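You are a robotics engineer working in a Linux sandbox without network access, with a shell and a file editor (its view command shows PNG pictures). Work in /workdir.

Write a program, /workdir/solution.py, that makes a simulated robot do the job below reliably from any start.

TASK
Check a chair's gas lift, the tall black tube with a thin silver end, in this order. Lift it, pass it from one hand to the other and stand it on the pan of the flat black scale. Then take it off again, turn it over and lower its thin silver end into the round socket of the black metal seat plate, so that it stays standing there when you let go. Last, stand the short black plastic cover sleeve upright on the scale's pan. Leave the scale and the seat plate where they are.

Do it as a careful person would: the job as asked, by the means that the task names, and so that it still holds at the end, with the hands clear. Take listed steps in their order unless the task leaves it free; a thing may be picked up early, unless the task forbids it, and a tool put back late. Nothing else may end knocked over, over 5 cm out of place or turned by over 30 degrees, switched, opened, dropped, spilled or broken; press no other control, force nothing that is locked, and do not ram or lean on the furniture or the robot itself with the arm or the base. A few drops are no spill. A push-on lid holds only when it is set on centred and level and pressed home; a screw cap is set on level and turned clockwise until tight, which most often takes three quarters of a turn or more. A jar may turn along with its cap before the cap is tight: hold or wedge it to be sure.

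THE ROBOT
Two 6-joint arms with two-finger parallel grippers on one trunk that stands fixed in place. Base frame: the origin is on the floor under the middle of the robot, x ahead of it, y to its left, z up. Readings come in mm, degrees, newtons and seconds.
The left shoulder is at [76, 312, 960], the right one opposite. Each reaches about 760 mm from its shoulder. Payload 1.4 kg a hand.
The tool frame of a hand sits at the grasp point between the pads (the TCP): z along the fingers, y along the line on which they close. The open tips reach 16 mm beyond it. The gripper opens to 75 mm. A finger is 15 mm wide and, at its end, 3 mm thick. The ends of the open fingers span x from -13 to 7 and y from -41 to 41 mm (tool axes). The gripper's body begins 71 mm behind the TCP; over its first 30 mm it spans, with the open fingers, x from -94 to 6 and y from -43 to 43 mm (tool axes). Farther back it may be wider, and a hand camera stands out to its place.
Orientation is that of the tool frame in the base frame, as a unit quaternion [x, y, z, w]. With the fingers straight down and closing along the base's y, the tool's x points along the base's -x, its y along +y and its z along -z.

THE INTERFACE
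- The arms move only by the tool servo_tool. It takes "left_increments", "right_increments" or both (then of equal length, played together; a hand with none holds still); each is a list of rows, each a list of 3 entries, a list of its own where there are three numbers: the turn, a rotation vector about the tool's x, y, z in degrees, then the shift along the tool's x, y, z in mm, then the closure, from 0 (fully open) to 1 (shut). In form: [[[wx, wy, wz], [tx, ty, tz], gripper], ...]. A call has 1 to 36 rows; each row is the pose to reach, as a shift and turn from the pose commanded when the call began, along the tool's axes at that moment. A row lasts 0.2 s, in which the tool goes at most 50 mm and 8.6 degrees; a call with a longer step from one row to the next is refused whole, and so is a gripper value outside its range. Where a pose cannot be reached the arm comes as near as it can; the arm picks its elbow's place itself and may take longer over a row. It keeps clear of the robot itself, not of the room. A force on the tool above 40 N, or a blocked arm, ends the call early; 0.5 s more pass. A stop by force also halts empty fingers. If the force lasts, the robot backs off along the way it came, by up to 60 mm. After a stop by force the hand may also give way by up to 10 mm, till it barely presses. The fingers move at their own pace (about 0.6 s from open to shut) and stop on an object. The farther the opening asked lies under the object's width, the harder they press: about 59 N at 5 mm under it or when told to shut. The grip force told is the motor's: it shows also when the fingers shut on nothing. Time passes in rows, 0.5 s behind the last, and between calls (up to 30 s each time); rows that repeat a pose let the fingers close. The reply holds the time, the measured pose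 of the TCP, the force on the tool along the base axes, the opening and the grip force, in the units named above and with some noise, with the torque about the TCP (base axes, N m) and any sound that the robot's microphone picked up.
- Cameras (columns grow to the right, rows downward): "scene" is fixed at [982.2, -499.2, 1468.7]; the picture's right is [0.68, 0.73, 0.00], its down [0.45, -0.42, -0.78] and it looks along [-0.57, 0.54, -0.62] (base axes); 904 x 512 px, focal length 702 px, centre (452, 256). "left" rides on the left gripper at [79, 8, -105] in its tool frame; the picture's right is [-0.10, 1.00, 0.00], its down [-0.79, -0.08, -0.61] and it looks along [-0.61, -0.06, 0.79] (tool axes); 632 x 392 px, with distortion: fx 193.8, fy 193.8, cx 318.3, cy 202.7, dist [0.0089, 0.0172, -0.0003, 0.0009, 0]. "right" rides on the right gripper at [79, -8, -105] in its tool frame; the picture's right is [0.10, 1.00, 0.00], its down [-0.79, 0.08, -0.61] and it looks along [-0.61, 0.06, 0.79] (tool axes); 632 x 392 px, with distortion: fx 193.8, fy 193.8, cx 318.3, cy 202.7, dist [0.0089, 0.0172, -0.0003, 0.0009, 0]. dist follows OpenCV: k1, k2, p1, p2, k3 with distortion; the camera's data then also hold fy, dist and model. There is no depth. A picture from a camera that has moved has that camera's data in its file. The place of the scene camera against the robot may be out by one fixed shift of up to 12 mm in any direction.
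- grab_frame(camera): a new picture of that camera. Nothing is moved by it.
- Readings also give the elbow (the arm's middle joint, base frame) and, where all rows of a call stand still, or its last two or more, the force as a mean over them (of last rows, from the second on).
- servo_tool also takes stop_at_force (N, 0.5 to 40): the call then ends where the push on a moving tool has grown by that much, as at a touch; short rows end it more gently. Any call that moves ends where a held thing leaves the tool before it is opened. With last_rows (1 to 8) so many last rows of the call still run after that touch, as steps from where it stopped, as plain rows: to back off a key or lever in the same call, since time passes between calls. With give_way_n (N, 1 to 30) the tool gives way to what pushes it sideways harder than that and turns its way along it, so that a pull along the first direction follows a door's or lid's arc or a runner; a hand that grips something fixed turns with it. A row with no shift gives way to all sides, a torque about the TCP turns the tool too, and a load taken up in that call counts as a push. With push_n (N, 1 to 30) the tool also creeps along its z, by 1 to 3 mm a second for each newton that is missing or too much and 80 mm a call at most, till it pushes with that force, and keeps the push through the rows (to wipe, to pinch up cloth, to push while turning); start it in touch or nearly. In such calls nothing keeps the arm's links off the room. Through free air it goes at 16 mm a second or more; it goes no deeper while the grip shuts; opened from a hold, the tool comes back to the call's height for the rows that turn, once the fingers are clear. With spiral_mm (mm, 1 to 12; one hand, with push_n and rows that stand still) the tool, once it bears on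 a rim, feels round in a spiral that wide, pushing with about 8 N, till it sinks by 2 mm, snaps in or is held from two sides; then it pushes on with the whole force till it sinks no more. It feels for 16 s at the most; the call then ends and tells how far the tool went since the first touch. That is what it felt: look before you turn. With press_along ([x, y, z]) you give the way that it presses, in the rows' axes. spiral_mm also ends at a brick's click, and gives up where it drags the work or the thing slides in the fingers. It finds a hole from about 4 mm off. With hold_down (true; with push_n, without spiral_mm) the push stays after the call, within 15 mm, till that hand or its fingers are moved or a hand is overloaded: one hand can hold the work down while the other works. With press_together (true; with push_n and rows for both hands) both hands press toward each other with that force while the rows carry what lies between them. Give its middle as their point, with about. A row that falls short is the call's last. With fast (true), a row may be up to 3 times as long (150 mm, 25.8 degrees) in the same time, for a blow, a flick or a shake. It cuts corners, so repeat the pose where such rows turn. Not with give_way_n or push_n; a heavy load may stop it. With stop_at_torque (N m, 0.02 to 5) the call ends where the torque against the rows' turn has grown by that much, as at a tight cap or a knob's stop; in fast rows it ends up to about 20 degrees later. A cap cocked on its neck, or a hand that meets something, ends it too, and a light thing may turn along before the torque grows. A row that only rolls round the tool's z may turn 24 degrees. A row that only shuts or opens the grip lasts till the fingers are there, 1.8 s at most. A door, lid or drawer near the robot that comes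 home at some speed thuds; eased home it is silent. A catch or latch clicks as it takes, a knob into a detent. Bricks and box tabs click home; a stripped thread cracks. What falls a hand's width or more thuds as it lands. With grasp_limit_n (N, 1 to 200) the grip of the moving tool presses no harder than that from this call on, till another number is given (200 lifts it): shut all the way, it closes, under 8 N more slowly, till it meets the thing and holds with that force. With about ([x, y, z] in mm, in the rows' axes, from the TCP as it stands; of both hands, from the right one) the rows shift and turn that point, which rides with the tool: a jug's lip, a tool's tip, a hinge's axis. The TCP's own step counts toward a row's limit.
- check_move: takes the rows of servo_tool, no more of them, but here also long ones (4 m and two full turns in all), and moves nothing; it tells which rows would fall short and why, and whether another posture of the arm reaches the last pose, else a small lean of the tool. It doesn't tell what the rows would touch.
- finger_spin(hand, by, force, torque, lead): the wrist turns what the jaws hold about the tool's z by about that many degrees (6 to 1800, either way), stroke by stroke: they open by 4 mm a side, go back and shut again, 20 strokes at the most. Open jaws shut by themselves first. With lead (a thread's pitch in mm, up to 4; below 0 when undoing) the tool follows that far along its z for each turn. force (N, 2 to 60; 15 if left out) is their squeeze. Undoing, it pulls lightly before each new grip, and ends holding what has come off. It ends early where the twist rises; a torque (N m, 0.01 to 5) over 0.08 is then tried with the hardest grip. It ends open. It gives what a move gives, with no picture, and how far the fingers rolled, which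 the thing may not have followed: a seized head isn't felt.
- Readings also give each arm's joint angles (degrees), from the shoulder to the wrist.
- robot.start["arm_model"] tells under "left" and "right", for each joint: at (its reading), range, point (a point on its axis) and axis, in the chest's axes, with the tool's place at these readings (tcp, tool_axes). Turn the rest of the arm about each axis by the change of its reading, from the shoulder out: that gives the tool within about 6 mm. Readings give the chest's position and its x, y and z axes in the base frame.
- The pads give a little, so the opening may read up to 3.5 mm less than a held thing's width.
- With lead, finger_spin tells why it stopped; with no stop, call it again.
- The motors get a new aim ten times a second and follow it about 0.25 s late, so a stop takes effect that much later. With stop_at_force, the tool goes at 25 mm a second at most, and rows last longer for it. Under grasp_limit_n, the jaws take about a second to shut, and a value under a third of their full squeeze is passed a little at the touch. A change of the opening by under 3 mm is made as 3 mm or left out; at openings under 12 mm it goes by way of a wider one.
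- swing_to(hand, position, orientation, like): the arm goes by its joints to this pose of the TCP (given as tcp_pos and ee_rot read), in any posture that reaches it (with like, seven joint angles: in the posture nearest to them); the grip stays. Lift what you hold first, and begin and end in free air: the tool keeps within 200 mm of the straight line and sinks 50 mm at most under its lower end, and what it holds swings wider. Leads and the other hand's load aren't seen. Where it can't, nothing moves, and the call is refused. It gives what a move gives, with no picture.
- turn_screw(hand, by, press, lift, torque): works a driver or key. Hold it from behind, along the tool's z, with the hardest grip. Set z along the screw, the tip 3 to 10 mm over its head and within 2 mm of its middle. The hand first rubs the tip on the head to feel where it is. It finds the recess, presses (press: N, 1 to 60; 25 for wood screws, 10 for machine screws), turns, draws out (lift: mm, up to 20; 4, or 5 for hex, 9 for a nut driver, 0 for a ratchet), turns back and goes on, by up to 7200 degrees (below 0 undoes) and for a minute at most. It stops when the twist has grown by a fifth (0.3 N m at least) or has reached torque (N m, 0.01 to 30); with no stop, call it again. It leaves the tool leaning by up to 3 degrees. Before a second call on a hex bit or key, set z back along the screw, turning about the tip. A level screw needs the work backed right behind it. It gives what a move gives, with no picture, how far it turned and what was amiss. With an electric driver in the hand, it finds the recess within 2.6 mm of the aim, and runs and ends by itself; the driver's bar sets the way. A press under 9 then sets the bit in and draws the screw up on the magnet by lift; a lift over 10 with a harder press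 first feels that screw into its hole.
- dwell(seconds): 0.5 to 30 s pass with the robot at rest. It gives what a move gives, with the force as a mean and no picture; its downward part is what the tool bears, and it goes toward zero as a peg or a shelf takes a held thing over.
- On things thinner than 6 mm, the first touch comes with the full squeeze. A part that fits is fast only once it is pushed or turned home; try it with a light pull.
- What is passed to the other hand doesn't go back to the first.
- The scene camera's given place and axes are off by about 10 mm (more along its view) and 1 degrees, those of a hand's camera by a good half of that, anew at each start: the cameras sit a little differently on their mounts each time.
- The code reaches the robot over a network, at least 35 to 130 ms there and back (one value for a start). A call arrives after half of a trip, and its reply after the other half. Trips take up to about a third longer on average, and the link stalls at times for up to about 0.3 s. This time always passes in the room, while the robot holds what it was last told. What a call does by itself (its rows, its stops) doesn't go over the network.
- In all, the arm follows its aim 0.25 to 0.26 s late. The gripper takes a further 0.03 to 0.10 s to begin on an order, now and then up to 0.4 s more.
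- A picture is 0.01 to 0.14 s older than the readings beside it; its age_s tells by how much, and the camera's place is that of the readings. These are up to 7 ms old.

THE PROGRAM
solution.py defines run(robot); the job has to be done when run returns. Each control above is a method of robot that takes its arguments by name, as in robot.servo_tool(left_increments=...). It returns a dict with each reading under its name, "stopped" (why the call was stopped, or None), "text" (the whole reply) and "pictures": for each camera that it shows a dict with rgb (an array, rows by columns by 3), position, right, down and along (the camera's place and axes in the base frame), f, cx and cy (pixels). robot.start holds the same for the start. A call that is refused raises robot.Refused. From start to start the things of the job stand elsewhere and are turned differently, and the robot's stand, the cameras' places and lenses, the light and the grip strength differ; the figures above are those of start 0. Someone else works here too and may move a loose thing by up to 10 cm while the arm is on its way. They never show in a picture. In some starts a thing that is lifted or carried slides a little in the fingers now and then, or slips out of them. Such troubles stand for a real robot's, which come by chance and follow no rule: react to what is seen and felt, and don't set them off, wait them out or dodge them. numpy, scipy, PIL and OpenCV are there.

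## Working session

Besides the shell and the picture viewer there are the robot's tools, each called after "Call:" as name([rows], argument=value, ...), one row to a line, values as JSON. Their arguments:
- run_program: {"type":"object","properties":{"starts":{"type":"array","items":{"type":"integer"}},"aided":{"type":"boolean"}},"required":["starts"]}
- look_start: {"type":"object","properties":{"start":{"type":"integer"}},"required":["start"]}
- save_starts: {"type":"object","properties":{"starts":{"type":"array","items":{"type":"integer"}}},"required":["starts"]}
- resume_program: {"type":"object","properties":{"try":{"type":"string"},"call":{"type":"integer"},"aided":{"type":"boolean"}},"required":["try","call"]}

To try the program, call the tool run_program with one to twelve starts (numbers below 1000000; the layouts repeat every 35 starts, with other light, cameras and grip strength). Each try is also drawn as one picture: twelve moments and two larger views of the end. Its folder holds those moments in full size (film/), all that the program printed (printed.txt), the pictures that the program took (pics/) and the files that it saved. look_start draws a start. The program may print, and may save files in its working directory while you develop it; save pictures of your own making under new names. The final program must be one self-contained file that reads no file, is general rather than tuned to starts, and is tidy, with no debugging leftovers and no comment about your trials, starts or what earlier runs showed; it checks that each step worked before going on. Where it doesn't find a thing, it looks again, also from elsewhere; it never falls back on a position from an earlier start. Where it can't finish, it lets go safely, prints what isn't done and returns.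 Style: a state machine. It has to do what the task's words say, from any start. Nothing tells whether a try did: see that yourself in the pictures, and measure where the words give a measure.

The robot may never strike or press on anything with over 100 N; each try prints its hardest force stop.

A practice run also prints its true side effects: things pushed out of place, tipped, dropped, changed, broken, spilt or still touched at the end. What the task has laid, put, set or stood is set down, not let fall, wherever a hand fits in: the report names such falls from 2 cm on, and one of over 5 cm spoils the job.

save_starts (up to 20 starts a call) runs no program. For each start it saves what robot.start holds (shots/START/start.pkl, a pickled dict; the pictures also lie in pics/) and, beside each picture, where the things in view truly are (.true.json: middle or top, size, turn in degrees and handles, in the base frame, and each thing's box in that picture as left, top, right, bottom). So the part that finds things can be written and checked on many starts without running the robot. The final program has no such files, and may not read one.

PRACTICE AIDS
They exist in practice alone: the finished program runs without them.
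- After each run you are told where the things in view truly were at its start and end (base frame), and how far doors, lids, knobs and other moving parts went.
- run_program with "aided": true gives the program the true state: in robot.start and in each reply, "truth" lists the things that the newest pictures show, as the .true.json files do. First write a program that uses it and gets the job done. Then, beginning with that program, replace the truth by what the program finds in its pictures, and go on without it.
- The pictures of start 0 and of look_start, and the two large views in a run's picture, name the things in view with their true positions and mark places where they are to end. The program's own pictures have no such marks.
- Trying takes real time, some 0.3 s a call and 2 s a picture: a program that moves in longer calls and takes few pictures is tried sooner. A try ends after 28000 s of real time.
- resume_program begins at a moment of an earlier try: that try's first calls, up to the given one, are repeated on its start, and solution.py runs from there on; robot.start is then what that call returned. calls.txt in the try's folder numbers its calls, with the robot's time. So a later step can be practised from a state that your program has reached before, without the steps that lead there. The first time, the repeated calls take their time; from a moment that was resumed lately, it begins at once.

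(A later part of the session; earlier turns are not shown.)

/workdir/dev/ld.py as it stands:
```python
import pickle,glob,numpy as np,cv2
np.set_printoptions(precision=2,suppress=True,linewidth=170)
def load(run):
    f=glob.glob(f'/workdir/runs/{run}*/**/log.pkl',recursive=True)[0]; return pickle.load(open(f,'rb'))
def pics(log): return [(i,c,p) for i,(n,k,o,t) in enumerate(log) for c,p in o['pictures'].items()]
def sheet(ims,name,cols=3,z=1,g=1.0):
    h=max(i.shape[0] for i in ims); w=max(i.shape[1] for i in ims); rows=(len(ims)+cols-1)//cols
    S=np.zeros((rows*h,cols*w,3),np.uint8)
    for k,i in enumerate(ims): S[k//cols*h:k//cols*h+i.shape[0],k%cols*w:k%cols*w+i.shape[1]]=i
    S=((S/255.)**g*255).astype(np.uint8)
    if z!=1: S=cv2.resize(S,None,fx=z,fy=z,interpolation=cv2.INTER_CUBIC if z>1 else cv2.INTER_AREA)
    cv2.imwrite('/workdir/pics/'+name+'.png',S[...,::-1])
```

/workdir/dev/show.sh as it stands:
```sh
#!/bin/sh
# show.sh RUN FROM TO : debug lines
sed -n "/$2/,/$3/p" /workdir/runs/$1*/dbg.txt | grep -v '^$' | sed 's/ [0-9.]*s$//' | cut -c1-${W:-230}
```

Call:
run_program(starts=[35,36,39,40,42,43,45,47,49,51,53,54], aided=true)

```text
start 35: the program ran to its end; ended at 440 s after 223 calls; force stops 0; side effects: none; picture: runs/020_start35/film.png
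truly, at the start (base frame, mm): gas lift middle [431.0, 230.0, 860.0], turned -27.0 degrees; parts scale pan top [472.0, 40.0, 733.0], turned -90.0 degrees; gas lift socket top [401.0, -254.0, 746.0], turned -82.0 degrees; gas lift cover middle [800.0, 103.0, 746.0], turned 116.0 degrees; parts scale tare button middle [368.0, -15.0, 734.0], slid to -0.0 (shut 0.0, open 2.0); parts scale middle [454.0, 40.0, 724.0], turned -90.0 degrees; seat plate middle [446.0, -248.0, 746.0], turned -82.0 degrees; tilt tension knob middle [497.0, -241.0, 764.0], turned to 0.0 degrees (shut 0.0, open 720.0)
truly, at the end (base frame, mm): gas lift middle [402.0, -255.0, 889.0], turned 136.0 degrees; parts scale pan top [472.0, 40.0, 733.0], turned -90.0 degrees; gas lift socket top [402.0, -255.0, 746.0], turned -82.0 degrees; gas lift cover middle [815.0, 102.0, 746.0], turned 113.0 degrees; height lever middle [429.0, -434.0, 746.0], turned to -0.0 degrees (shut 0.0, open 6.0)
truly, parts that move: parts scale tare button slides from 0 (shut) to 2 (open) mm: -0 at the start, -0 to -0 on the way, -0 at the end; tilt tension knob turns from 0 (shut) to 720 (open) degrees: 0 at the start, 0 to 0 on the way, 0 at the end; height lever turns from 0 (shut) to 6 (open) degrees: -0 at the start, -0 to -0 on the way, -0 at the end; inner sleeve of the cover slides from 0 (shut) to 46 (open) mm: -0 at the start, -0 to -0 on the way, -0 at the end; middle sleeve of the cover slides from 0 (shut) to 46 (open) mm: -0 at the start, -0 to -0 on the way, -0 at the end; top drawer slides from 0 (shut) to 380 (open) mm: 0 at the start, 0 to 0 on the way, 0 at the end; driver bit turns from 0 (shut) to 360 (open) degrees: -0 at the start, -0 to -0 on the way, -0 at the end; driver trigger slides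 from 0 (shut) to 7 (open) mm: -0 at the start, -0 to -0 on the way, -0 at the end
in take_cover: no hand reaches the cover sleeve
Trouble in take_cover: no hand reaches the cover sleeve
Trouble in take_cover: no hand reaches the cover sleeve
Trouble in take_cover: no hand reaches the cover sleeve
Trouble in take_cover: no hand reaches the cover sleeve
Trouble in take_cover: no hand reaches the cover sleeve
Trouble in take_cover: no hand reaches the cover sleeve
Trouble in take_cover: no hand reaches the cover sleeve
Trouble in take_cover: no hand reaches the cover sleeve
Trouble in take_cover: no hand reaches the cover sleeve
Not done: standing the cover sleeve on the scale

start 36: the program ran to its end; ended at 410 s after 216 calls; force stops 0; side effects: none; picture: runs/020_start36/film.png
truly, at the start (base frame, mm): gas lift middle [521.0, 130.0, 860.0], turned 95.0 degrees; parts scale pan top [508.0, -88.0, 733.0], turned -90.0 degrees; gas lift socket top [504.0, -388.0, 746.0], turned 38.0 degrees; gas lift cover middle [678.0, -24.0, 746.0], turned -24.0 degrees; parts scale tare button middle [404.0, -143.0, 734.0], slid to -0.0 (shut 0.0, open 2.0); tilt tension knob middle [444.0, -312.0, 764.0], turned to 0.0 degrees (shut 0.0, open 720.0); parts scale middle [490.0, -88.0, 724.0], turned -90.0 degrees; seat plate middle [476.0, -353.0, 746.0], turned 38.0 degrees; height lever middle [646.0, -276.0, 746.0], turned to -0.0 degrees (shut 0.0, open 6.0)
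truly, at the end (base frame, mm): gas lift middle [504.0, -388.0, 890.0], turned -27.0 degrees; parts scale pan top [508.0, -88.0, 733.0], turned -90.0 degrees; gas lift socket top [504.0, -388.0, 746.0], turned 39.0 degrees; gas lift cover middle [514.0, -94.0, 764.0], turned -39.0 degrees; tilt tension knob middle [444.0, -312.0, 764.0], turned to 0.0 degrees (shut 0.0, open 720.0)
truly, parts that move: parts scale tare button slides from 0 (shut) to 2 (open) mm: -0 at the start, -0 to -0 on the way, -0 at the end; tilt tension knob turns from 0 (shut) to 720 (open) degrees: 0 at the start, 0 to 0 on the way, 0 at the end; height lever turns from 0 (shut) to 6 (open) degrees: -0 at the start, -0 to -0 on the way, -0 at the end; inner sleeve of the cover slides from 0 (shut) to 46 (open) mm: -0 at the start, -0 to -0 on the way, -0 at the end; middle sleeve of the cover slides from 0 (shut) to 46 (open) mm: -0 at the start, -0 to -0 on the way, -0 at the end; pack release turns from 0 (shut) to 12 (open) degrees: -0 at the start, -0 to -0 on the way, -0 at the end; driver bit turns from 0 (shut) to 360 (open) degrees: -0 at the start, -0 to -0 on the way, -0 at the end; driver trigger slides from 0 (shut) to 7 (open) mm: -0 at the start, -0 to -0 on the way, -0 at the end
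OK

start 39: the program ran to its end; ended at 367 s after 186 calls; force stops 0; side effects: none; picture: runs/020_start39/film.png
truly, at the start (base frame, mm): gas lift middle [501.0, 252.0, 860.0], turned 164.0 degrees; parts scale pan top [491.0, -10.0, 733.0], turned -90.0 degrees; gas lift socket top [459.0, -319.0, 746.0], turned 20.0 degrees; gas lift cover middle [693.0, 29.0, 746.0], turned 67.0 degrees; tilt tension knob middle [427.0, -228.0, 764.0], turned to 0.0 degrees (shut 0.0, open 720.0); parts scale tare button middle [387.0, -65.0, 734.0], slid to -0.0 (shut 0.0, open 2.0); seat plate middle [444.0, -277.0, 746.0], turned 20.0 degrees; parts scale middle [473.0, -10.0, 724.0], turned -90.0 degrees; height lever middle [630.0, -259.0, 746.0], turned to -0.0 degrees (shut 0.0, open 6.0)
truly, at the end (base frame, mm): gas lift middle [460.0, -320.0, 892.0], turned -69.0 degrees; parts scale pan top [491.0, -10.0, 733.0], turned -90.0 degrees; gas lift socket top [460.0, -320.0, 746.0], turned 20.0 degrees; gas lift cover middle [497.0, -15.0, 764.0], turned 58.0 degrees; tilt tension knob middle [427.0, -228.0, 764.0], turned to 0.0 degrees (shut 0.0, open 720.0)
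truly, parts that move: tilt tension knob turns from 0 (shut) to 720 (open) degrees: 0 at the start, 0 to 0 on the way, 0 at the end; parts scale tare button slides from 0 (shut) to 2 (open) mm: -0 at the start, -0 to -0 on the way, -0 at the end; height lever turns from 0 (shut) to 6 (open) degrees: -0 at the start, -0 to -0 on the way, -0 at the end; inner sleeve of the cover slides from 0 (shut) to 46 (open) mm: -0 at the start, -0 to -0 on the way, -0 at the end; middle sleeve of the cover slides from 0 (shut) to 46 (open) mm: -0 at the start, -0 to -0 on the way, -0 at the end; driver bit turns from 0 (shut) to 360 (open) degrees: -0 at the start, -0 to -0 on the way, -0 at the end; top drawer slides from 0 (shut) to 380 (open) mm: 0 at the start, 0 to 0 on the way, 0 at the end; pack release turns from 0 (shut) to 12 (open) degrees: -0 at the start, -0 to -0 on the way, -0 at the end
OK

start 40: the program ran to its end; ended at 373 s after 195 calls; force stops 0; side effects: none; picture: runs/020_start40/film.png
truly, at the start (base frame, mm): gas lift middle [463.0, 122.0, 860.0], turned -154.0 degrees; parts scale pan top [458.0, -10.0, 733.0], turned -90.0 degrees; gas lift socket top [468.0, -242.0, 746.0], turned 77.0 degrees; gas lift cover middle [633.0, 58.0, 746.0], turned 64.0 degrees; tilt tension knob middle [373.0, -221.0, 764.0], turned to 0.0 degrees (shut 0.0, open 720.0); parts scale tare button middle [354.0, -65.0, 734.0], slid to -0.0 (shut 0.0, open 2.0); seat plate middle [424.0, -232.0, 746.0], turned 77.0 degrees; parts scale middle [440.0, -10.0, 724.0], turned -90.0 degrees; height lever middle [508.0, -65.0, 746.0], turned to -0.0 degrees (shut 0.0, open 6.0)
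truly, at the end (base frame, mm): gas lift middle [468.0, -242.0, 889.0], turned -140.0 degrees; parts scale pan top [458.0, -10.0, 733.0], turned -90.0 degrees; gas lift socket top [468.0, -242.0, 746.0], turned 77.0 degrees; gas lift cover middle [461.0, -11.0, 764.0], turned 44.0 degrees; tilt tension knob middle [373.0, -221.0, 764.0], turned to 0.0 degrees (shut 0.0, open 720.0)
truly, parts that move: tilt tension knob turns from 0 (shut) to 720 (open) degrees: 0 at the start, 0 to 0 on the way, 0 at the end; parts scale tare button slides from 0 (shut) to 2 (open) mm: -0 at the start, -0 to -0 on the way, -0 at the end; height lever turns from 0 (shut) to 6 (open) degrees: -0 at the start, -0 to -0 on the way, -0 at the end; inner sleeve of the cover slides from 0 (shut) to 46 (open) mm: -0 at the start, -0 to -0 on the way, -0 at the end; middle sleeve of the cover slides from 0 (shut) to 46 (open) mm: -0 at the start, -0 to -0 on the way, -0 at the end; top drawer slides from 0 (shut) to 380 (open) mm: 0 at the start, 0 to 0 on the way, 0 at the end; driver bit turns from 0 (shut) to 360 (open) degrees: -0 at the start, -0 to -0 on the way, -0 at the end; pack release turns from 0 (shut) to 12 (open) degrees: -0 at the start, -0 to -0 on the way, -0 at the end
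OK

start 42: the program ran to its end; ended at 441 s after 216 calls; force stops 0; side effects: none; picture: runs/020_start42/film.png
truly, at the start (base frame, mm): gas lift middle [376.0, 109.0, 860.0], turned 81.0 degrees; parts scale pan top [458.0, -101.0, 733.0], turned -90.0 degrees; gas lift socket top [507.0, -414.0, 746.0], turned 5.0 degrees; gas lift cover middle [760.0, -120.0, 746.0], turned 128.0 degrees; parts scale tare button middle [354.0, -156.0, 734.0], slid to -0.0 (shut 0.0, open 2.0); tilt tension knob middle [499.0, -317.0, 764.0], turned to 0.0 degrees (shut 0.0, open 720.0); parts scale middle [440.0, -101.0, 724.0], turned -90.0 degrees; seat plate middle [503.0, -369.0, 746.0], turned 5.0 degrees
truly, at the end (base frame, mm): gas lift middle [507.0, -414.0, 891.0], turned -44.0 degrees; parts scale pan top [458.0, -101.0, 733.0], turned -90.0 degrees; gas lift socket top [507.0, -414.0, 746.0], turned 5.0 degrees; gas lift cover middle [466.0, -96.0, 764.0], turned 129.0 degrees; tilt tension knob middle [498.0, -318.0, 764.0], turned to 0.0 degrees (shut 0.0, open 720.0)
truly, parts that move: parts scale tare button slides from 0 (shut) to 2 (open) mm: -0 at the start, -0 to -0 on the way, -0 at the end; tilt tension knob turns from 0 (shut) to 720 (open) degrees: 0 at the start, 0 to 0 on the way, 0 at the end; inner sleeve of the cover slides from 0 (shut) to 46 (open) mm: -0 at the start, -0 to -0 on the way, -0 at the end; middle sleeve of the cover slides from 0 (shut) to 46 (open) mm: -0 at the start, -0 to -0 on the way, -0 at the end; height lever turns from 0 (shut) to 6 (open) degrees: -0 at the start, -0 to -0 on the way, -0 at the end; top drawer slides from 0 (shut) to 380 (open) mm: 0 at the start, 0 to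 0 on the way, 0 at the end; driver bit turns from 0 (shut) to 360 (open) degrees: -0 at the start, -0 to -0 on the way, -0 at the end; pack release turns from 0 (shut) to 12 (open) degrees: -0 at the start, -0 to -0 on the way, -0 at the end
OK

start 43: the program ran to its end; ended at 369 s after 190 calls; force stops 0; side effects: none; picture: runs/020_start43/film.png
truly, at the start (base frame, mm): gas lift middle [548.0, 73.0, 860.0], turned -37.0 degrees; parts scale pan top [508.0, -112.0, 733.0], turned -90.0 degrees; gas lift socket top [575.0, -340.0, 746.0], turned 97.0 degrees; gas lift cover middle [665.0, -61.0, 746.0], turned 24.0 degrees; parts scale tare button middle [404.0, -167.0, 734.0], slid to -0.0 (shut 0.0, open 2.0); tilt tension knob middle [478.0, -353.0, 764.0], turned to 0.0 degrees (shut 0.0, open 720.0); parts scale middle [490.0, -112.0, 724.0], turned -90.0 degrees; height lever middle [551.0, -161.0, 746.0], turned to -0.0 degrees (shut 0.0, open 6.0); seat plate middle [530.0, -346.0, 746.0], turned 97.0 degrees; inner sleeve of the cover middle [665.0, -61.0, 762.0], slid to -0.0 (shut 0.0, open 46.0)
truly, at the end (base frame, mm): gas lift middle [576.0, -340.0, 891.0], turned 94.0 degrees; parts scale pan top [508.0, -112.0, 733.0], turned -90.0 degrees; gas lift socket top [576.0, -340.0, 746.0], turned 98.0 degrees; gas lift cover middle [492.0, -103.0, 764.0], turned 11.0 degrees; tilt tension knob middle [479.0, -353.0, 764.0], turned to 0.0 degrees (shut 0.0, open 720.0)
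truly, parts that move: parts scale tare button slides from 0 (shut) to 2 (open) mm: -0 at the start, -0 to -0 on the way, -0 at the end; tilt tension knob turns from 0 (shut) to 720 (open) degrees: 0 at the start, 0 to 0 on the way, 0 at the end; height lever turns from 0 (shut) to 6 (open) degrees: -0 at the start, -0 to -0 on the way, -0 at the end; inner sleeve of the cover slides from 0 (shut) to 46 (open) mm: -0 at the start, -0 to -0 on the way, -0 at the end; middle sleeve of the cover slides from 0 (shut) to 46 (open) mm: -0 at the start, -0 to -0 on the way, -0 at the end; driver bit turns from 0 (shut) to 360 (open) degrees: -0 at the start, -0 to -0 on the way, -0 at the end; top drawer slides from 0 (shut) to 380 (open) mm: 0 at the start, 0 to 0 on the way, 0 at the end; middle drawer slides from 0 (shut) to 380 (open) mm: 0 at the start, 0 to 0 on the way, 0 at the end
OK

start 45: the program ran to its end; ended at 389 s after 199 calls; force stops 0; side effects: none; picture: runs/020_start45/film.png
truly, at the start (base frame, mm): gas lift middle [494.0, 146.0, 860.0], turned 127.0 degrees; parts scale pan top [534.0, -10.0, 733.0], turned -90.0 degrees; gas lift socket top [434.0, -231.0, 746.0], turned -96.0 degrees; gas lift cover middle [696.0, 37.0, 746.0], turned -74.0 degrees; parts scale tare button middle [430.0, -65.0, 734.0], slid to -0.0 (shut 0.0, open 2.0); seat plate middle [479.0, -236.0, 746.0], turned -96.0 degrees; tilt tension knob middle [531.0, -242.0, 764.0], turned to 0.0 degrees (shut 0.0, open 720.0); parts scale middle [516.0, -10.0, 724.0], turned -90.0 degrees; height lever middle [414.0, -411.0, 746.0], turned to -0.0 degrees (shut 0.0, open 6.0)
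truly, at the end (base frame, mm): gas lift middle [434.0, -231.0, 891.0], turned -39.0 degrees; parts scale pan top [534.0, -10.0, 733.0], turned -90.0 degrees; gas lift socket top [434.0, -231.0, 746.0], turned -96.0 degrees; gas lift cover middle [539.0, -13.0, 764.0], turned -79.0 degrees; height lever middle [415.0, -411.0, 746.0], turned to -0.0 degrees (shut 0.0, open 6.0)
truly, parts that move: parts scale tare button slides from 0 (shut) to 2 (open) mm: -0 at the start, -0 to -0 on the way, -0 at the end; tilt tension knob turns from 0 (shut) to 720 (open) degrees: 0 at the start, 0 to 0 on the way, 0 at the end; height lever turns from 0 (shut) to 6 (open) degrees: -0 at the start, -0 to -0 on the way, -0 at the end; inner sleeve of the cover slides from 0 (shut) to 46 (open) mm: -0 at the start, -0 to -0 on the way, -0 at the end; middle sleeve of the cover slides from 0 (shut) to 46 (open) mm: -0 at the start, -0 to -0 on the way, -0 at the end; top drawer slides from 0 (shut) to 380 (open) mm: 0 at the start, 0 to 0 on the way, 0 at the end; pack release turns from 0 (shut) to 12 (open) degrees: -0 at the start, -0 to -0 on the way, -0 at the end
OK

start 47: the program ran to its end; ended at 415 s after 194 calls; force stops 0; side effects: none; picture: runs/020_start47/film.png
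truly, at the start (base frame, mm): gas lift middle [573.0, 299.0, 860.0], turned 96.0 degrees; parts scale pan top [563.0, 40.0, 733.0], turned -90.0 degrees; gas lift socket top [528.0, -289.0, 746.0], turned -26.0 degrees; gas lift cover middle [727.0, 43.0, 746.0], turned -97.0 degrees; parts scale tare button middle [459.0, -15.0, 734.0], slid to -0.0 (shut 0.0, open 2.0); tilt tension knob middle [571.0, -201.0, 764.0], turned to 0.0 degrees (shut 0.0, open 720.0); parts scale middle [545.0, 40.0, 724.0], turned -90.0 degrees; seat plate middle [548.0, -248.0, 746.0], turned -26.0 degrees
truly, at the end (base frame, mm): gas lift middle [528.0, -289.0, 891.0], turned -7.0 degrees; parts scale pan top [563.0, 40.0, 733.0], turned -90.0 degrees; gas lift socket top [528.0, -289.0, 746.0], turned -26.0 degrees; gas lift cover middle [569.0, 35.0, 764.0], turned -80.0 degrees
truly, parts that move: parts scale tare button slides from 0 (shut) to 2 (open) mm: -0 at the start, -0 to -0 on the way, -0 at the end; tilt tension knob turns from 0 (shut) to 720 (open) degrees: 0 at the start, 0 to 0 on the way, 0 at the end; inner sleeve of the cover slides from 0 (shut) to 46 (open) mm: -0 at the start, -0 to -0 on the way, -0 at the end; middle sleeve of the cover slides from 0 (shut) to 46 (open) mm: -0 at the start, -0 to -0 on the way, -0 at the end; height lever turns from 0 (shut) to 6 (open) degrees: -0 at the start, -0 to -0 on the way, -0 at the end; top drawer slides from 0 (shut) to 380 (open) mm: 0 at the start, 0 to 0 on the way, 0 at the end; pack release turns from 0 (shut) to 12 (open) degrees: -0 at the start, -0 to -0 on the way, -0 at the end; driver bit turns from 0 (shut) to 360 (open) degrees: -0 at the start, -0 to -0 on the way, -0 at the end
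OK

start 49: the program ran to its end; ended at 375 s after 187 calls; force stops 0; side effects: none; picture: runs/020_start49/film.png
truly, at the start (base frame, mm): gas lift middle [438.0, 156.0, 860.0], turned 144.0 degrees; parts scale pan top [458.0, -92.0, 733.0], turned -90.0 degrees; gas lift socket top [476.0, -309.0, 746.0], turned 108.0 degrees; gas lift cover middle [725.0, -87.0, 746.0], turned -169.0 degrees; tilt tension knob middle [383.0, -339.0, 764.0], turned to 0.0 degrees (shut 0.0, open 720.0); parts scale tare button middle [354.0, -147.0, 734.0], slid to -0.0 (shut 0.0, open 2.0); height lever middle [420.0, -137.0, 746.0], turned to -0.0 degrees (shut 0.0, open 6.0); seat plate middle [433.0, -323.0, 746.0], turned 108.0 degrees; parts scale middle [440.0, -92.0, 724.0], turned -90.0 degrees
truly, at the end (base frame, mm): gas lift middle [476.0, -309.0, 890.0], turned -63.0 degrees; parts scale pan top [458.0, -92.0, 733.0], turned -90.0 degrees; gas lift socket top [475.0, -309.0, 746.0], turned 108.0 degrees; gas lift cover middle [485.0, -81.0, 764.0], turned -149.0 degrees; tilt tension knob middle [383.0, -339.0, 764.0], turned to 0.0 degrees (shut 0.0, open 720.0); seat plate middle [433.0, -323.0, 746.0], turned 108.0 degrees
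truly, parts that move: tilt tension knob turns from 0 (shut) to 720 (open) degrees: 0 at the start, 0 to 0 on the way, 0 at the end; parts scale tare button slides from 0 (shut) to 2 (open) mm: -0 at the start, -0 to -0 on the way, -0 at the end; height lever turns from 0 (shut) to 6 (open) degrees: -0 at the start, -0 to -0 on the way, -0 at the end; inner sleeve of the cover slides from 0 (shut) to 46 (open) mm: -0 at the start, -0 to -0 on the way, -0 at the end; middle sleeve of the cover slides from 0 (shut) to 46 (open) mm: -0 at the start, -0 to -0 on the way, -0 at the end; top drawer slides from 0 (shut) to 380 (open) mm: 0 at the start, 0 to 0 on the way, 0 at the end; driver bit turns from 0 (shut) to 360 (open) degrees: -0 at the start, -0 to -0 on the way, -0 at the end; pack release turns from 0 (shut) to 12 (open) degrees: -0 at the start, -0 to -0 on the way, -0 at the end
OK

start 51: the program ran to its end; ended at 411 s after 211 calls; force stops 0; side effects: none; picture: runs/020_start51/film.png
truly, at the start (base frame, mm): gas lift middle [443.0, 188.0, 860.0], turned -43.0 degrees; parts scale pan top [489.0, 40.0, 733.0], turned -90.0 degrees; gas lift socket top [482.0, -272.0, 746.0], turned -9.0 degrees; gas lift cover middle [720.0, 35.0, 746.0], turned 145.0 degrees; parts scale tare button middle [385.0, -15.0, 734.0], slid to -0.0 (shut 0.0, open 2.0); tilt tension knob middle [497.0, -176.0, 764.0], turned to 0.0 degrees (shut 0.0, open 720.0); seat plate middle [489.0, -227.0, 746.0], turned -9.0 degrees; parts scale middle [471.0, 40.0, 724.0], turned -90.0 degrees
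truly, at the end (base frame, mm): gas lift middle [482.0, -272.0, 891.0], turned 123.0 degrees; parts scale pan top [489.0, 40.0, 733.0], turned -90.0 degrees; gas lift socket top [482.0, -272.0, 746.0], turned -9.0 degrees; gas lift cover middle [497.0, 34.0, 764.0], turned 136.0 degrees
truly, parts that move: parts scale tare button slides from 0 (shut) to 2 (open) mm: -0 at the start, -0 to -0 on the way, -0 at the end; tilt tension knob turns from 0 (shut) to 720 (open) degrees: 0 at the start, 0 to 0 on the way, 0 at the end; height lever turns from 0 (shut) to 6 (open) degrees: -0 at the start, -0 to -0 on the way, -0 at the end; inner sleeve of the cover slides from 0 (shut) to 46 (open) mm: -0 at the start, -0 to -0 on the way, -0 at the end; middle sleeve of the cover slides from 0 (shut) to 46 (open) mm: -0 at the start, -0 to -0 on the way, -0 at the end; driver bit turns from 0 (shut) to 360 (open) degrees: -0 at the start, -0 to -0 on the way, -0 at the end; driver trigger slides from 0 (shut) to 7 (open) mm: -0 at the start, -0 to -0 on the way, -0 at the end; pack release turns from 0 (shut) to 12 (open) degrees: -0 at the start, -0 to -0 on the way, -0 at the end
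Trouble in lay_down: stopped in row 35 (right hand): the held thing left the tool; the commanded pose is now t
OK

start 53: the program ran to its end; ended at 399 s after 210 calls; force stops 0; side effects: none; picture: runs/020_start53/film.png
truly, at the start (base frame, mm): gas lift middle [469.0, 169.0, 860.0], turned -147.0 degrees; parts scale pan top [458.0, -65.0, 733.0], turned -90.0 degrees; gas lift socket top [456.0, -337.0, 746.0], turned 172.0 degrees; gas lift cover middle [684.0, -155.0, 746.0], turned 24.0 degrees; parts scale tare button middle [354.0, -120.0, 734.0], slid to -0.0 (shut 0.0, open 2.0); height lever middle [277.0, -312.0, 746.0], turned to -0.0 degrees (shut 0.0, open 6.0); parts scale middle [440.0, -65.0, 724.0], turned -90.0 degrees; seat plate middle [450.0, -381.0, 746.0], turned 172.0 degrees; tilt tension knob middle [443.0, -433.0, 764.0], turned to 0.0 degrees (shut 0.0, open 720.0)
truly, at the end (base frame, mm): gas lift middle [456.0, -337.0, 891.0], turned -155.0 degrees; gas lift socket top [456.0, -337.0, 746.0], turned 172.0 degrees; gas lift cover middle [468.0, -58.0, 764.0], turned 42.0 degrees; height lever middle [277.0, -312.0, 746.0], turned to -0.0 degrees (shut 0.0, open 6.0); tilt tension knob middle [443.0, -433.0, 764.0], turned to 0.0 degrees (shut 0.0, open 720.0); seat plate middle [450.0, -381.0, 746.0], turned 172.0 degrees
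truly, parts that move: parts scale tare button slides from 0 (shut) to 2 (open) mm: -0 at the start, -0 to -0 on the way, -0 at the end; height lever turns from 0 (shut) to 6 (open) degrees: -0 at the start, -0 to -0 on the way, -0 at the end; tilt tension knob turns from 0 (shut) to 720 (open) degrees: 0 at the start, 0 to 0 on the way, 0 at the end; inner sleeve of the cover slides from 0 (shut) to 46 (open) mm: -0 at the start, -0 to -0 on the way, -0 at the end; middle sleeve of the cover slides from 0 (shut) to 46 (open) mm: -0 at the start, -0 to -0 on the way, -0 at the end; driver bit turns from 0 (shut) to 360 (open) degrees: -0 at the start, -0 to -0 on the way, -0 at the end; direction slide slides from 0 (shut) to 12 (open) mm: 0 at the start, 0 to 0 on the way, 0 at the end; pack release turns from 0 (shut) to 12 (open) degrees: -0 at the start, -0 to -0 on the way, -0 at the end
OK

start 54: the program ran to its end; ended at 403 s after 201 calls; force stops 0; side effects: none; picture: runs/020_start54/film.png
truly, at the start (base frame, mm): gas lift middle [520.0, 117.0, 860.0], turned -113.0 degrees; parts scale pan top [508.0, -123.0, 733.0], turned -90.0 degrees; gas lift socket top [567.0, -411.0, 746.0], turned 10.0 degrees; gas lift cover middle [799.0, -155.0, 746.0], turned -25.0 degrees; parts scale tare button middle [404.0, -178.0, 734.0], slid to -0.0 (shut 0.0, open 2.0); tilt tension knob middle [549.0, -316.0, 764.0], turned to 0.0 degrees (shut 0.0, open 720.0); parts scale middle [490.0, -123.0, 724.0], turned -90.0 degrees; seat plate middle [559.0, -367.0, 746.0], turned 10.0 degrees
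truly, at the end (base frame, mm): gas lift middle [567.0, -411.0, 891.0], turned 149.0 degrees; parts scale pan top [508.0, -123.0, 733.0], turned -90.0 degrees; gas lift socket top [567.0, -411.0, 746.0], turned 10.0 degrees; gas lift cover middle [516.0, -119.0, 764.0], turned -13.0 degrees
truly, parts that move: parts scale tare button slides from 0 (shut) to 2 (open) mm: -0 at the start, -0 to -0 on the way, -0 at the end; tilt tension knob turns from 0 (shut) to 720 (open) degrees: 0 at the start, 0 to 0 on the way, 0 at the end; inner sleeve of the cover slides from 0 (shut) to 46 (open) mm: -0 at the start, -0 to -0 on the way, -0 at the end; middle sleeve of the cover slides from 0 (shut) to 46 (open) mm: -0 at the start, -0 to -0 on the way, -0 at the end; height lever turns from 0 (shut) to 6 (open) degrees: -0 at the start, -0 to -0 on the way, -0 at the end; top drawer slides from 0 (shut) to 380 (open) mm: 0 at the start, 0 to 0 on the way, 0 at the end; pack release turns from 0 (shut) to 12 (open) degrees: -0 at the start, -0 to -0 on the way, -0 at the end; driver bit turns from 0 (shut) to 360 (open) degrees: -0 at the start, -0 to -0 on the way, -0 at the end
Trouble in take_cover: stopped in row 9 (right hand): the arm was blocked (hand on something outside); the com
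OK
```

```bash
cd /workdir; W=150 sh dev/show.sh 020_start35 'STATE take_cover' 'no hand' | sed -E 's/se:[^|]*co:/co:/' | head -24; tail -2 runs/020_start35/dbg.txt | sed 's/law.*err/err/';  W=170 sh dev/show.sh 020_start54 'STATE take_cover' 'STATE stand_cover' | sed -E 's/se:[^|]*co:/co:/' | head -50; for d in runs/020*; do echo $d $(grep -cE 'tip \[\S+ \S+ (59|6[0-3])\.' $d/dbg.txt) $(grep -E 'L.* slr .*s1.*tip \[\S+ \S+ (2|3)[0-9]\.' $d/dbg.txt | sed 's/.*tip//; s/ [0-9.]*s$//') $(grep -E 'hold' $d/dbg.txt | tail -2 | tr '\n' ' '); done
```

```text
STATE take_cover 139 t 270.0
  hold left -57.8 [-29.0 0.0 65.5] dip 15
  hold right -inf None
  140 go r 1 [-42, -15, 0, 85, 0, 0] [0.5 -0.4 -1.4][0.4 0.3 -0.3]
  141 go l 2 [-15, 60, -13, -31, 0, 3] [0.6 -1.8 0.2][0.1 -0.3 -0.0]
  L143 sl co:92/88 | [799.9 102.5 746.0] t0.0 err [-0.1 -0.5 0.0] 0
  144 go l 1 [-15, 67, -15, -36, 1, 3] [1.0 1.8 0.1][-0.1 0.1 0.2]
  L146 sl co:92/83 | [800.0 102.4 746.0] t0.0 err [0.0 -0.6 0.0] 0
  147 line l [-0.4 -1.6 0.9][-0.2 0.0 -0.3]
  148 line l [0.2 1.8 0.1][0.1 -0.1 0.0]
  149 line l [-0.7 -0.6 -1.7][0.2 0.3 -0.1]
  150 line l [-0.1 1.4 1.2][-0.3 -0.0 0.1]
  L152 sl co:91/74 | [800.2 102.3 746.0] t0.0 err [0.2 -0.7 0.0] 0
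  153 line l [0.0 1.7 -2.0][0.2 0.2 0.1]
  154 line l [1.9 -0.7 3.5][-0.2 -0.6 -0.0]
  155 line l [1.9 0.3 3.3][-0.2 -0.4 -0.2]
  L157 sl co:94/64 | [800.0 102.4 746.0] t0.0 err [0.0 -0.6 0.0] 0
  158 line l [1.1 1.1 1.6][-0.1 -0.2 -0.1]
  159 grip l 1.0 0.0
Trouble in take_cover: the left fingers didn't close on the cover sleeve
STATE recover 159 t 325.9
  161 grip l 0.0 74.6
  162 line l [-5.5 -0.2 -9.5][0.2 1.1 0.1]
  find cover sleeve 0.57 [815.1 101.9 715.0][0.0 0.0 1.0]
  left err [1.2 0.6 -1.9 -0.5 -5.1 -1.5 -11.1 7.0 -1.7 -0.1 -0.1 -0.1]
  right err [-0.4 0.0 0.0 0.2 0.9 -3.2 -0.7 -0.1 1.8 -0.0 -0.3 0.0]
STATE take_cover 153 t 294.8
  hold left -inf None
  hold right -18.8 [-15.0 0.0 47.0] dip 26
  155 go l 1 [42, -15, 0, 85, 0, 0] [1.7 -0.4 -0.4][0.1 -0.1 -0.3]
  157 go r 3 [11, 57, -15, -19, 0, 1] [-2.1 -1.0 -3.9][0.2 0.7 -0.0]
  L159 sr co:99/88 | [798.7 -156.1 746.0] t0.0 err [-0.3 -1.1 0.0] 0
  160 go r 2 [11, 63, -14, -26, 0, 1] [0.1 1.1 0.7][-0.3 -0.3 0.1]
  L162 sr co:99/82 | [798.7 -156.2 746.0] t0.0 err [-0.3 -1.2 0.0] 0
  163 line r [3.4 0.1 6.1][0.1 -0.9 -0.1]
  164 line r [-2.3 1.6 -4.1][0.1 0.4 0.1]
  L166 sr co:99/80 | [798.7 -156.2 746.0] t0.0 err [-0.3 -1.2 0.0] 0
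  167 line r [-1.1 -2.1 -2.9][-0.3 0.5 -0.3]
  168 line r [2.9 0.4 5.4][0.0 -0.6 -0.0]
  169 line r [-1.8 0.0 -2.8][-0.1 0.0 0.0]
  L171 sr co:97/68 | [798.9 -156.2 746.0] t0.0 err [-0.1 -1.2 0.0] 0
  172 line r [-0.9 -1.6 -3.7][-0.1 0.3 -0.0]
  173 line r [3.1 0.9 13.0][0.2 -0.6 0.0]
  174 line r [-3.0 0.1 -8.2][-0.2 0.9 0.1]
  175 grip r 1.0 62.6
Trouble in take_cover: stopped in row 9 (right hand): the arm was blocked (hand on something outside); the commanded pose is now the measured one
STATE recover 176 t 356.9
  179 line r [-0.3 -1.0 -3.1][-0.0 0.3 -0.0]
  L182 slr co:94/-/49 | [803.6 -156.4 789.3] t0.2 err [0.6 -2.4 2.3] 0 s38 dip26 dep-21
STATE stand_cover 182 t 364.6
runs/020_start35 1 [0.9 1.5 30.2] hold left -inf None hold right -inf None
runs/020_start36 1 [-0.3 -0.0 29.8] hold left -5.4 [-4.0 0.0 47.0] dip 26 hold right -7.2 [3.0 0.0 47.0] dip 26
runs/020_start39 0 [0.5 0.3 31.2] hold left -2.8 [3.0 0.0 47.0] dip 26 hold right -9.2 [3.0 0.0 47.0] dip 26
runs/020_start40 0 [0.1 0.9 28.8] hold left -0.5 [3.0 0.0 34.0] dip 45 hold right -9.6 [3.0 0.0 47.0] dip 26
runs/020_start42 2 [0.1 -0.4 30.1] hold left -inf None hold right -8.2 [-10.0 0.0 47.0] dip 26
runs/020_start43 0 [1.1 0.3 29.4] hold left -6.5 [-4.0 0.0 47.0] dip 26 hold right -6.7 [3.0 0.0 47.0] dip 26
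runs/020_start45 0 [-0.0 0.7 31.3] hold left -3.8 [3.0 0.0 47.0] dip 26 hold right -51.1 [-26.0 0.0 40.0] dip 34
runs/020_start47 0 [0.0 0.6 30.4] hold left -21.5 [-15.0 0.0 56.0] dip 21 hold right -32.8 [-19.0 0.0 61.0] dip 18
runs/020_start49 0 [-0.2 0.2 30.6] hold left -57.8 [-29.0 0.0 65.5] dip 15 hold right -7.8 [-10.0 0.0 47.0] dip 26
runs/020_start51 1 [0.3 -0.1 30.3] hold left -9.5 [3.0 0.0 47.0] dip 26 hold right -18.3 [-15.0 0.0 56.0] dip 21
runs/020_start53 2 [0.5 -1.4 31.3] hold left -57.6 [-29.0 0.0 65.5] dip 15 hold right -2.1 [3.0 0.0 40.0] dip 34
runs/020_start54 1 [0.5 0.5 30.5] hold left -inf None hold right -18.8 [-15.0 0.0 47.0] dip 26
```

```bash
cd /workdir && for d in runs/017* runs/020*; do echo ${d#runs/} $(tail -2 $d/dbg.txt | sed 's/law.*err//' | tr '\n' ' ') "|" $(grep -E 's[0-9]+ dip.* dep' $d/dbg.txt | tail -2 | head -1 | sed -E 's/.*(s[0-9]+ dip.*dep[-0-9]+).*/\1/'); done; grep -E 'TRIAL|closing|gap|trouble' runs/016*/dbg.txt | tr '\n' ' ' | sed 's/TRIAL/\nTRIAL/g' | cut -c1-200; sed -n '/^class Cover/,/^class Scale/p;/^class Fingers/,/^class Chest/p' src/b_shapes.py
```

```text
017_start0 left [1.2 -0.2 0.6 -2.6 -4.4 -1.7 -2.8 3.7 -0.7 0.2 0.1 -0.1] right [-0.2 0.3 0.2 -1.0 0.2 -3.5 -1.7 3.6 2.0 -0.6 -0.2 0.9] | s107 dip-9 dep-3
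017_start11 left [0.2 -0.2 0.1 -2.0 -1.4 -3.3 -8.1 1.2 -2.7 0.4 0.3 -0.2] right [0.0 0.2 -0.4 0.1 -0.0 0.5 -0.7 -0.2 -1.8 -0.6 0.4 0.3] | s56 dip22 dep-16
017_start2 left [-0.3 0.2 -0.1 -1.6 2.2 -2.1 -9.1 -2.9 -0.7 -0.3 -0.1 0.0] right [-0.4 -0.1 0.0 -1.1 1.0 1.4 -4.7 -1.2 -2.6 -0.3 0.4 0.8] | s55 dip21 dep-17
017_start23 left [0.3 0.1 -0.7 -0.7 -0.7 1.4 -8.0 -1.2 -2.5 -0.1 -0.0 0.0] right [-0.2 0.1 0.0 3.7 0.2 3.5 14.5 -0.8 -0.5 -0.5 -0.3 0.1] | s59 dip19 dep-18
017_start29 left [-0.3 0.5 -0.3 1.1 1.9 4.1 0.0 -5.8 -1.0 0.0 0.2 0.2] right [-0.8 0.5 -0.5 -3.9 1.6 -3.7 -16.5 3.3 5.4 -0.6 -0.5 -0.2] | s39 dip35 dep0
017_start9 left [0.6 0.1 -0.4 3.1 -0.7 3.0 9.4 -5.9 -3.0 -0.1 0.2 0.1] right [0.2 -0.7 0.2 2.1 -1.8 -0.9 10.5 1.0 -3.4 0.1 1.0 -0.2] | s66 dip15 dep-18
020_start35 left [1.2 0.6 -1.9 -0.5 -5.1 -1.5 -11.1 7.0 -1.7 -0.1 -0.1 -0.1] right [-0.4 0.0 0.0 0.2 0.9 -3.2 -0.7 -0.1 1.8 -0.0 -0.3 0.0] | s106 dip-13 dep-1
020_start36 left [-0.1 -0.1 0.4 0.3 0.2 -2.3 1.7 2.0 -2.2 0.2 0.0 -0.2] right [0.0 0.2 0.0 4.2 0.3 -0.2 15.3 -1.0 -3.8 -0.2 0.5 0.6] | s46 dip26 dep-4
020_start39 left [-0.4 -0.0 -0.0 1.4 1.3 -0.5 4.4 0.1 -1.4 0.1 0.1 -0.0] right [-0.8 0.0 0.3 2.3 1.5 -2.3 9.9 2.0 -4.5 -0.7 0.5 0.3] | s46 dip27 dep1
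020_start40 left [-0.4 -0.3 0.6 2.4 0.9 -0.4 11.4 2.7 -2.4 -0.2 0.1 0.0] right [-0.3 0.3 0.3 -1.9 2.2 1.1 -6.0 -2.3 3.6 -0.0 0.3 0.5] | s35 dip45 dep2
020_start42 left [0.3 0.4 -0.0 -1.0 -0.8 -0.4 -7.0 -1.0 -0.2 -0.0 -0.0 -0.0] right [1.1 0.2 -0.2 3.5 -3.3 -0.6 13.3 1.8 -3.5 -0.4 0.3 0.2] | s47 dip26 dep-11
020_start43 left [-0.8 -0.2 0.4 -0.1 2.6 -1.9 2.0 -2.0 -2.9 0.1 0.1 -0.2] right [-0.5 0.0 -0.0 2.7 2.1 -0.7 9.2 -2.0 -4.6 -1.4 -0.1 0.6] | s46 dip26 dep-5
020_start45 left [0.5 -0.3 0.4 -0.6 -1.8 2.0 -0.9 0.9 -1.3 -0.2 -0.2 0.2] right [0.0 -0.2 -0.3 -4.0 0.1 -0.9 -17.2 0.5 1.0 0.7 0.0 0.0] | s47 dip30 dep4
020_start47 left [0.6 -0.2 0.4 -4.6 -1.2 -4.7 -17.8 14.5 -0.5 0.1 0.2 -0.3] right [-0.7 -0.2 0.3 -1.5 2.1 -0.4 -5.3 9.6 0.9 -0.0 0.2 -0.2] | s54 dip21 dep-20
020_start49 left [0.6 0.9 -0.7 -2.2 -0.9 -1.5 -10.9 -1.2 -1.2 -0.4 0.0 0.0] right [-0.8 0.4 0.1 -3.5 0.2 -2.0 -12.0 5.2 0.8 -0.8 0.6 0.2] | s46 dip25 dep-11
020_start51 left [0.4 0.2 0.1 -0.4 0.0 1.5 0.7 -5.6 -2.0 0.2 0.7 0.2] right [-0.6 0.1 -0.0 -0.0 1.1 1.5 0.1 -0.8 -2.0 -0.3 0.3 0.3] | s60 dip28 dep10
020_start53 left [-0.1 0.6 -0.1 -1.8 1.1 -0.0 -10.0 -1.0 1.0 -0.3 0.2 0.0] right [0.3 0.1 -0.0 -1.6 -1.5 -1.4 -7.3 2.9 -0.9 -0.5 -0.1 0.2] | s40 dip35 dep1
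020_start54 left [0.0 0.2 0.1 3.0 -0.2 4.7 9.2 -4.6 -2.4 -0.1 0.3 0.2] right [-0.6 -0.3 0.0 2.8 0.4 -1.2 11.0 1.7 -3.9 -0.4 0.2 -0.1] | s38 dip26 dep-24

TRIAL 77 11 -17 0.0   closing tip beyond axis -2.8 height 74.3 tcp 77.2 dip 11.2   trouble the left fingers didn't close on the cover sleeve 
TRIAL 77 11 -20 0.0   closing tip beyond axis -5.6 height 74.0 tcp 76.9 dip 10.8   trouble the left fingers didn't close on the cover sleeve 
TRIAL 77 11 -23 0.0   closing tip beyond axis -8.2 height 74.3 tcp 77.2 dip 11.2   trouble the left fingers didn't close on the cover sleeve 
TRIAL 77 11 -26 0.0   closing tip beyond axis -12.6 height 74.1 tcp 77.0 dip 11.4   trouble the left fingers didn't close on the cover sleeve 
TRIAL 56 21 -19 0.0   closing tip beyond axis -4.5 height 51.9 tcp 57.3 dip 20.8   gap 65.1   gap 65.1 
TRIAL 56 21 -22 0.0   closing tip beyond axis -7.3 height 51.0 tcp 56.4 dip 21.2   gap 61.6   gap 61.6 
TRIAL 56 21 -25 0.0   closing tip beyond axis -9.3 height 53.3 tcp 58.6 dip 20.5   gap 61.2   gap 61.2 
TRIAL 56 21 -28 0.0   closing tip beyond axis -14.8 height 49.6 tcp 54.9 dip 20.9   gap 59.0   gap 59.0 
class Cover(Shape):
    name = "cover sleeve"
    RADIUS, WALL, LENGTH = 33.3, 62.0, 77.0
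    WEIGHT, BALANCE, SQUEEZE = 0.6, 35.0, 14
    capsules = np.array([[0, 0, 26, 0, 0, 51, 39.0]])
    black = grid_of([-12, 12], [-12, 12], [20, 38, 56])

    def outline(self, eye):
        return lathe_outline([(self.RADIUS, 0), (self.RADIUS, self.WALL), (27.8, self.LENGTH)], eye)


class Scale(Shape):
class Fingers(Shape):
    """The fingers as the hand's own camera sees them, in the tool frame."""

    INNER = np.array([[5, 0, 14.2], [-4.5, 0, 14.3], [-16.8, 0, 0.7], [-43.2, 0, -40]])
    OUTER = np.array([[6.3, 2.7, 14.2], [8.3, 6.4, -15.6], [10.3, 16.3, -45]])
    BULK = np.r_[INNER, OUTER, [[7, 0, 16], [-62, 0, -68], [12, 22, -55], [12, 24, -72], [12, 0, -72], [-50, 24, -72]]]
    BODY = grid_of([-94, 12], [-48, 48], [-104, -62])
    either_way = True

    def __init__(self, gap):
        self.gap = gap

    def sides(self, points):
        return [(points + [0, self.gap / 2, 0]) * [1, side, 1] for side in (-1, 1)]

    def outline(self, eye):
        parts = []
        for line, side in zip(self.sides(self.INNER) + self.sides(self.OUTER), (1.0, -1.0, -1.0, 1.0)):
            for a, b in zip(line, line[1:]):
                s = np.arange(0.5, np.linalg.norm(b - a), 1.3)[:, None]
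                parts.append((a + s * unit(b - a), np.tile(unit(b - a), (len(s), 1)), np.tile([0, side, 0], (len(s), 1))))
        return joined(parts)
```

```bash
cd /workdir/dev && cat > t16.py <<'E'
from ld import *
out=[]
for run,i in (('020_start35',156),('019_start0',304)):
    log=load(run); s=log[i][2]['pictures']['scene']['rgb']; l=log[i+1][2]['pictures']['left']['rgb']
    a=cv2.resize(s[320:470,620:800],None,fx=4,fy=4,interpolation=cv2.INTER_CUBIC); b=cv2.resize(l[130:280,210:430],None,fx=4,fy=4,interpolation=cv2.INTER_CUBIC)
    out.append(np.hstack([a,b]))
cv2.imwrite('/tmp/o.png',((np.vstack(out)/255.)**.7*255).astype(np.uint8)[...,::-1])
E
python t16.py
```

```text
(no output)
```

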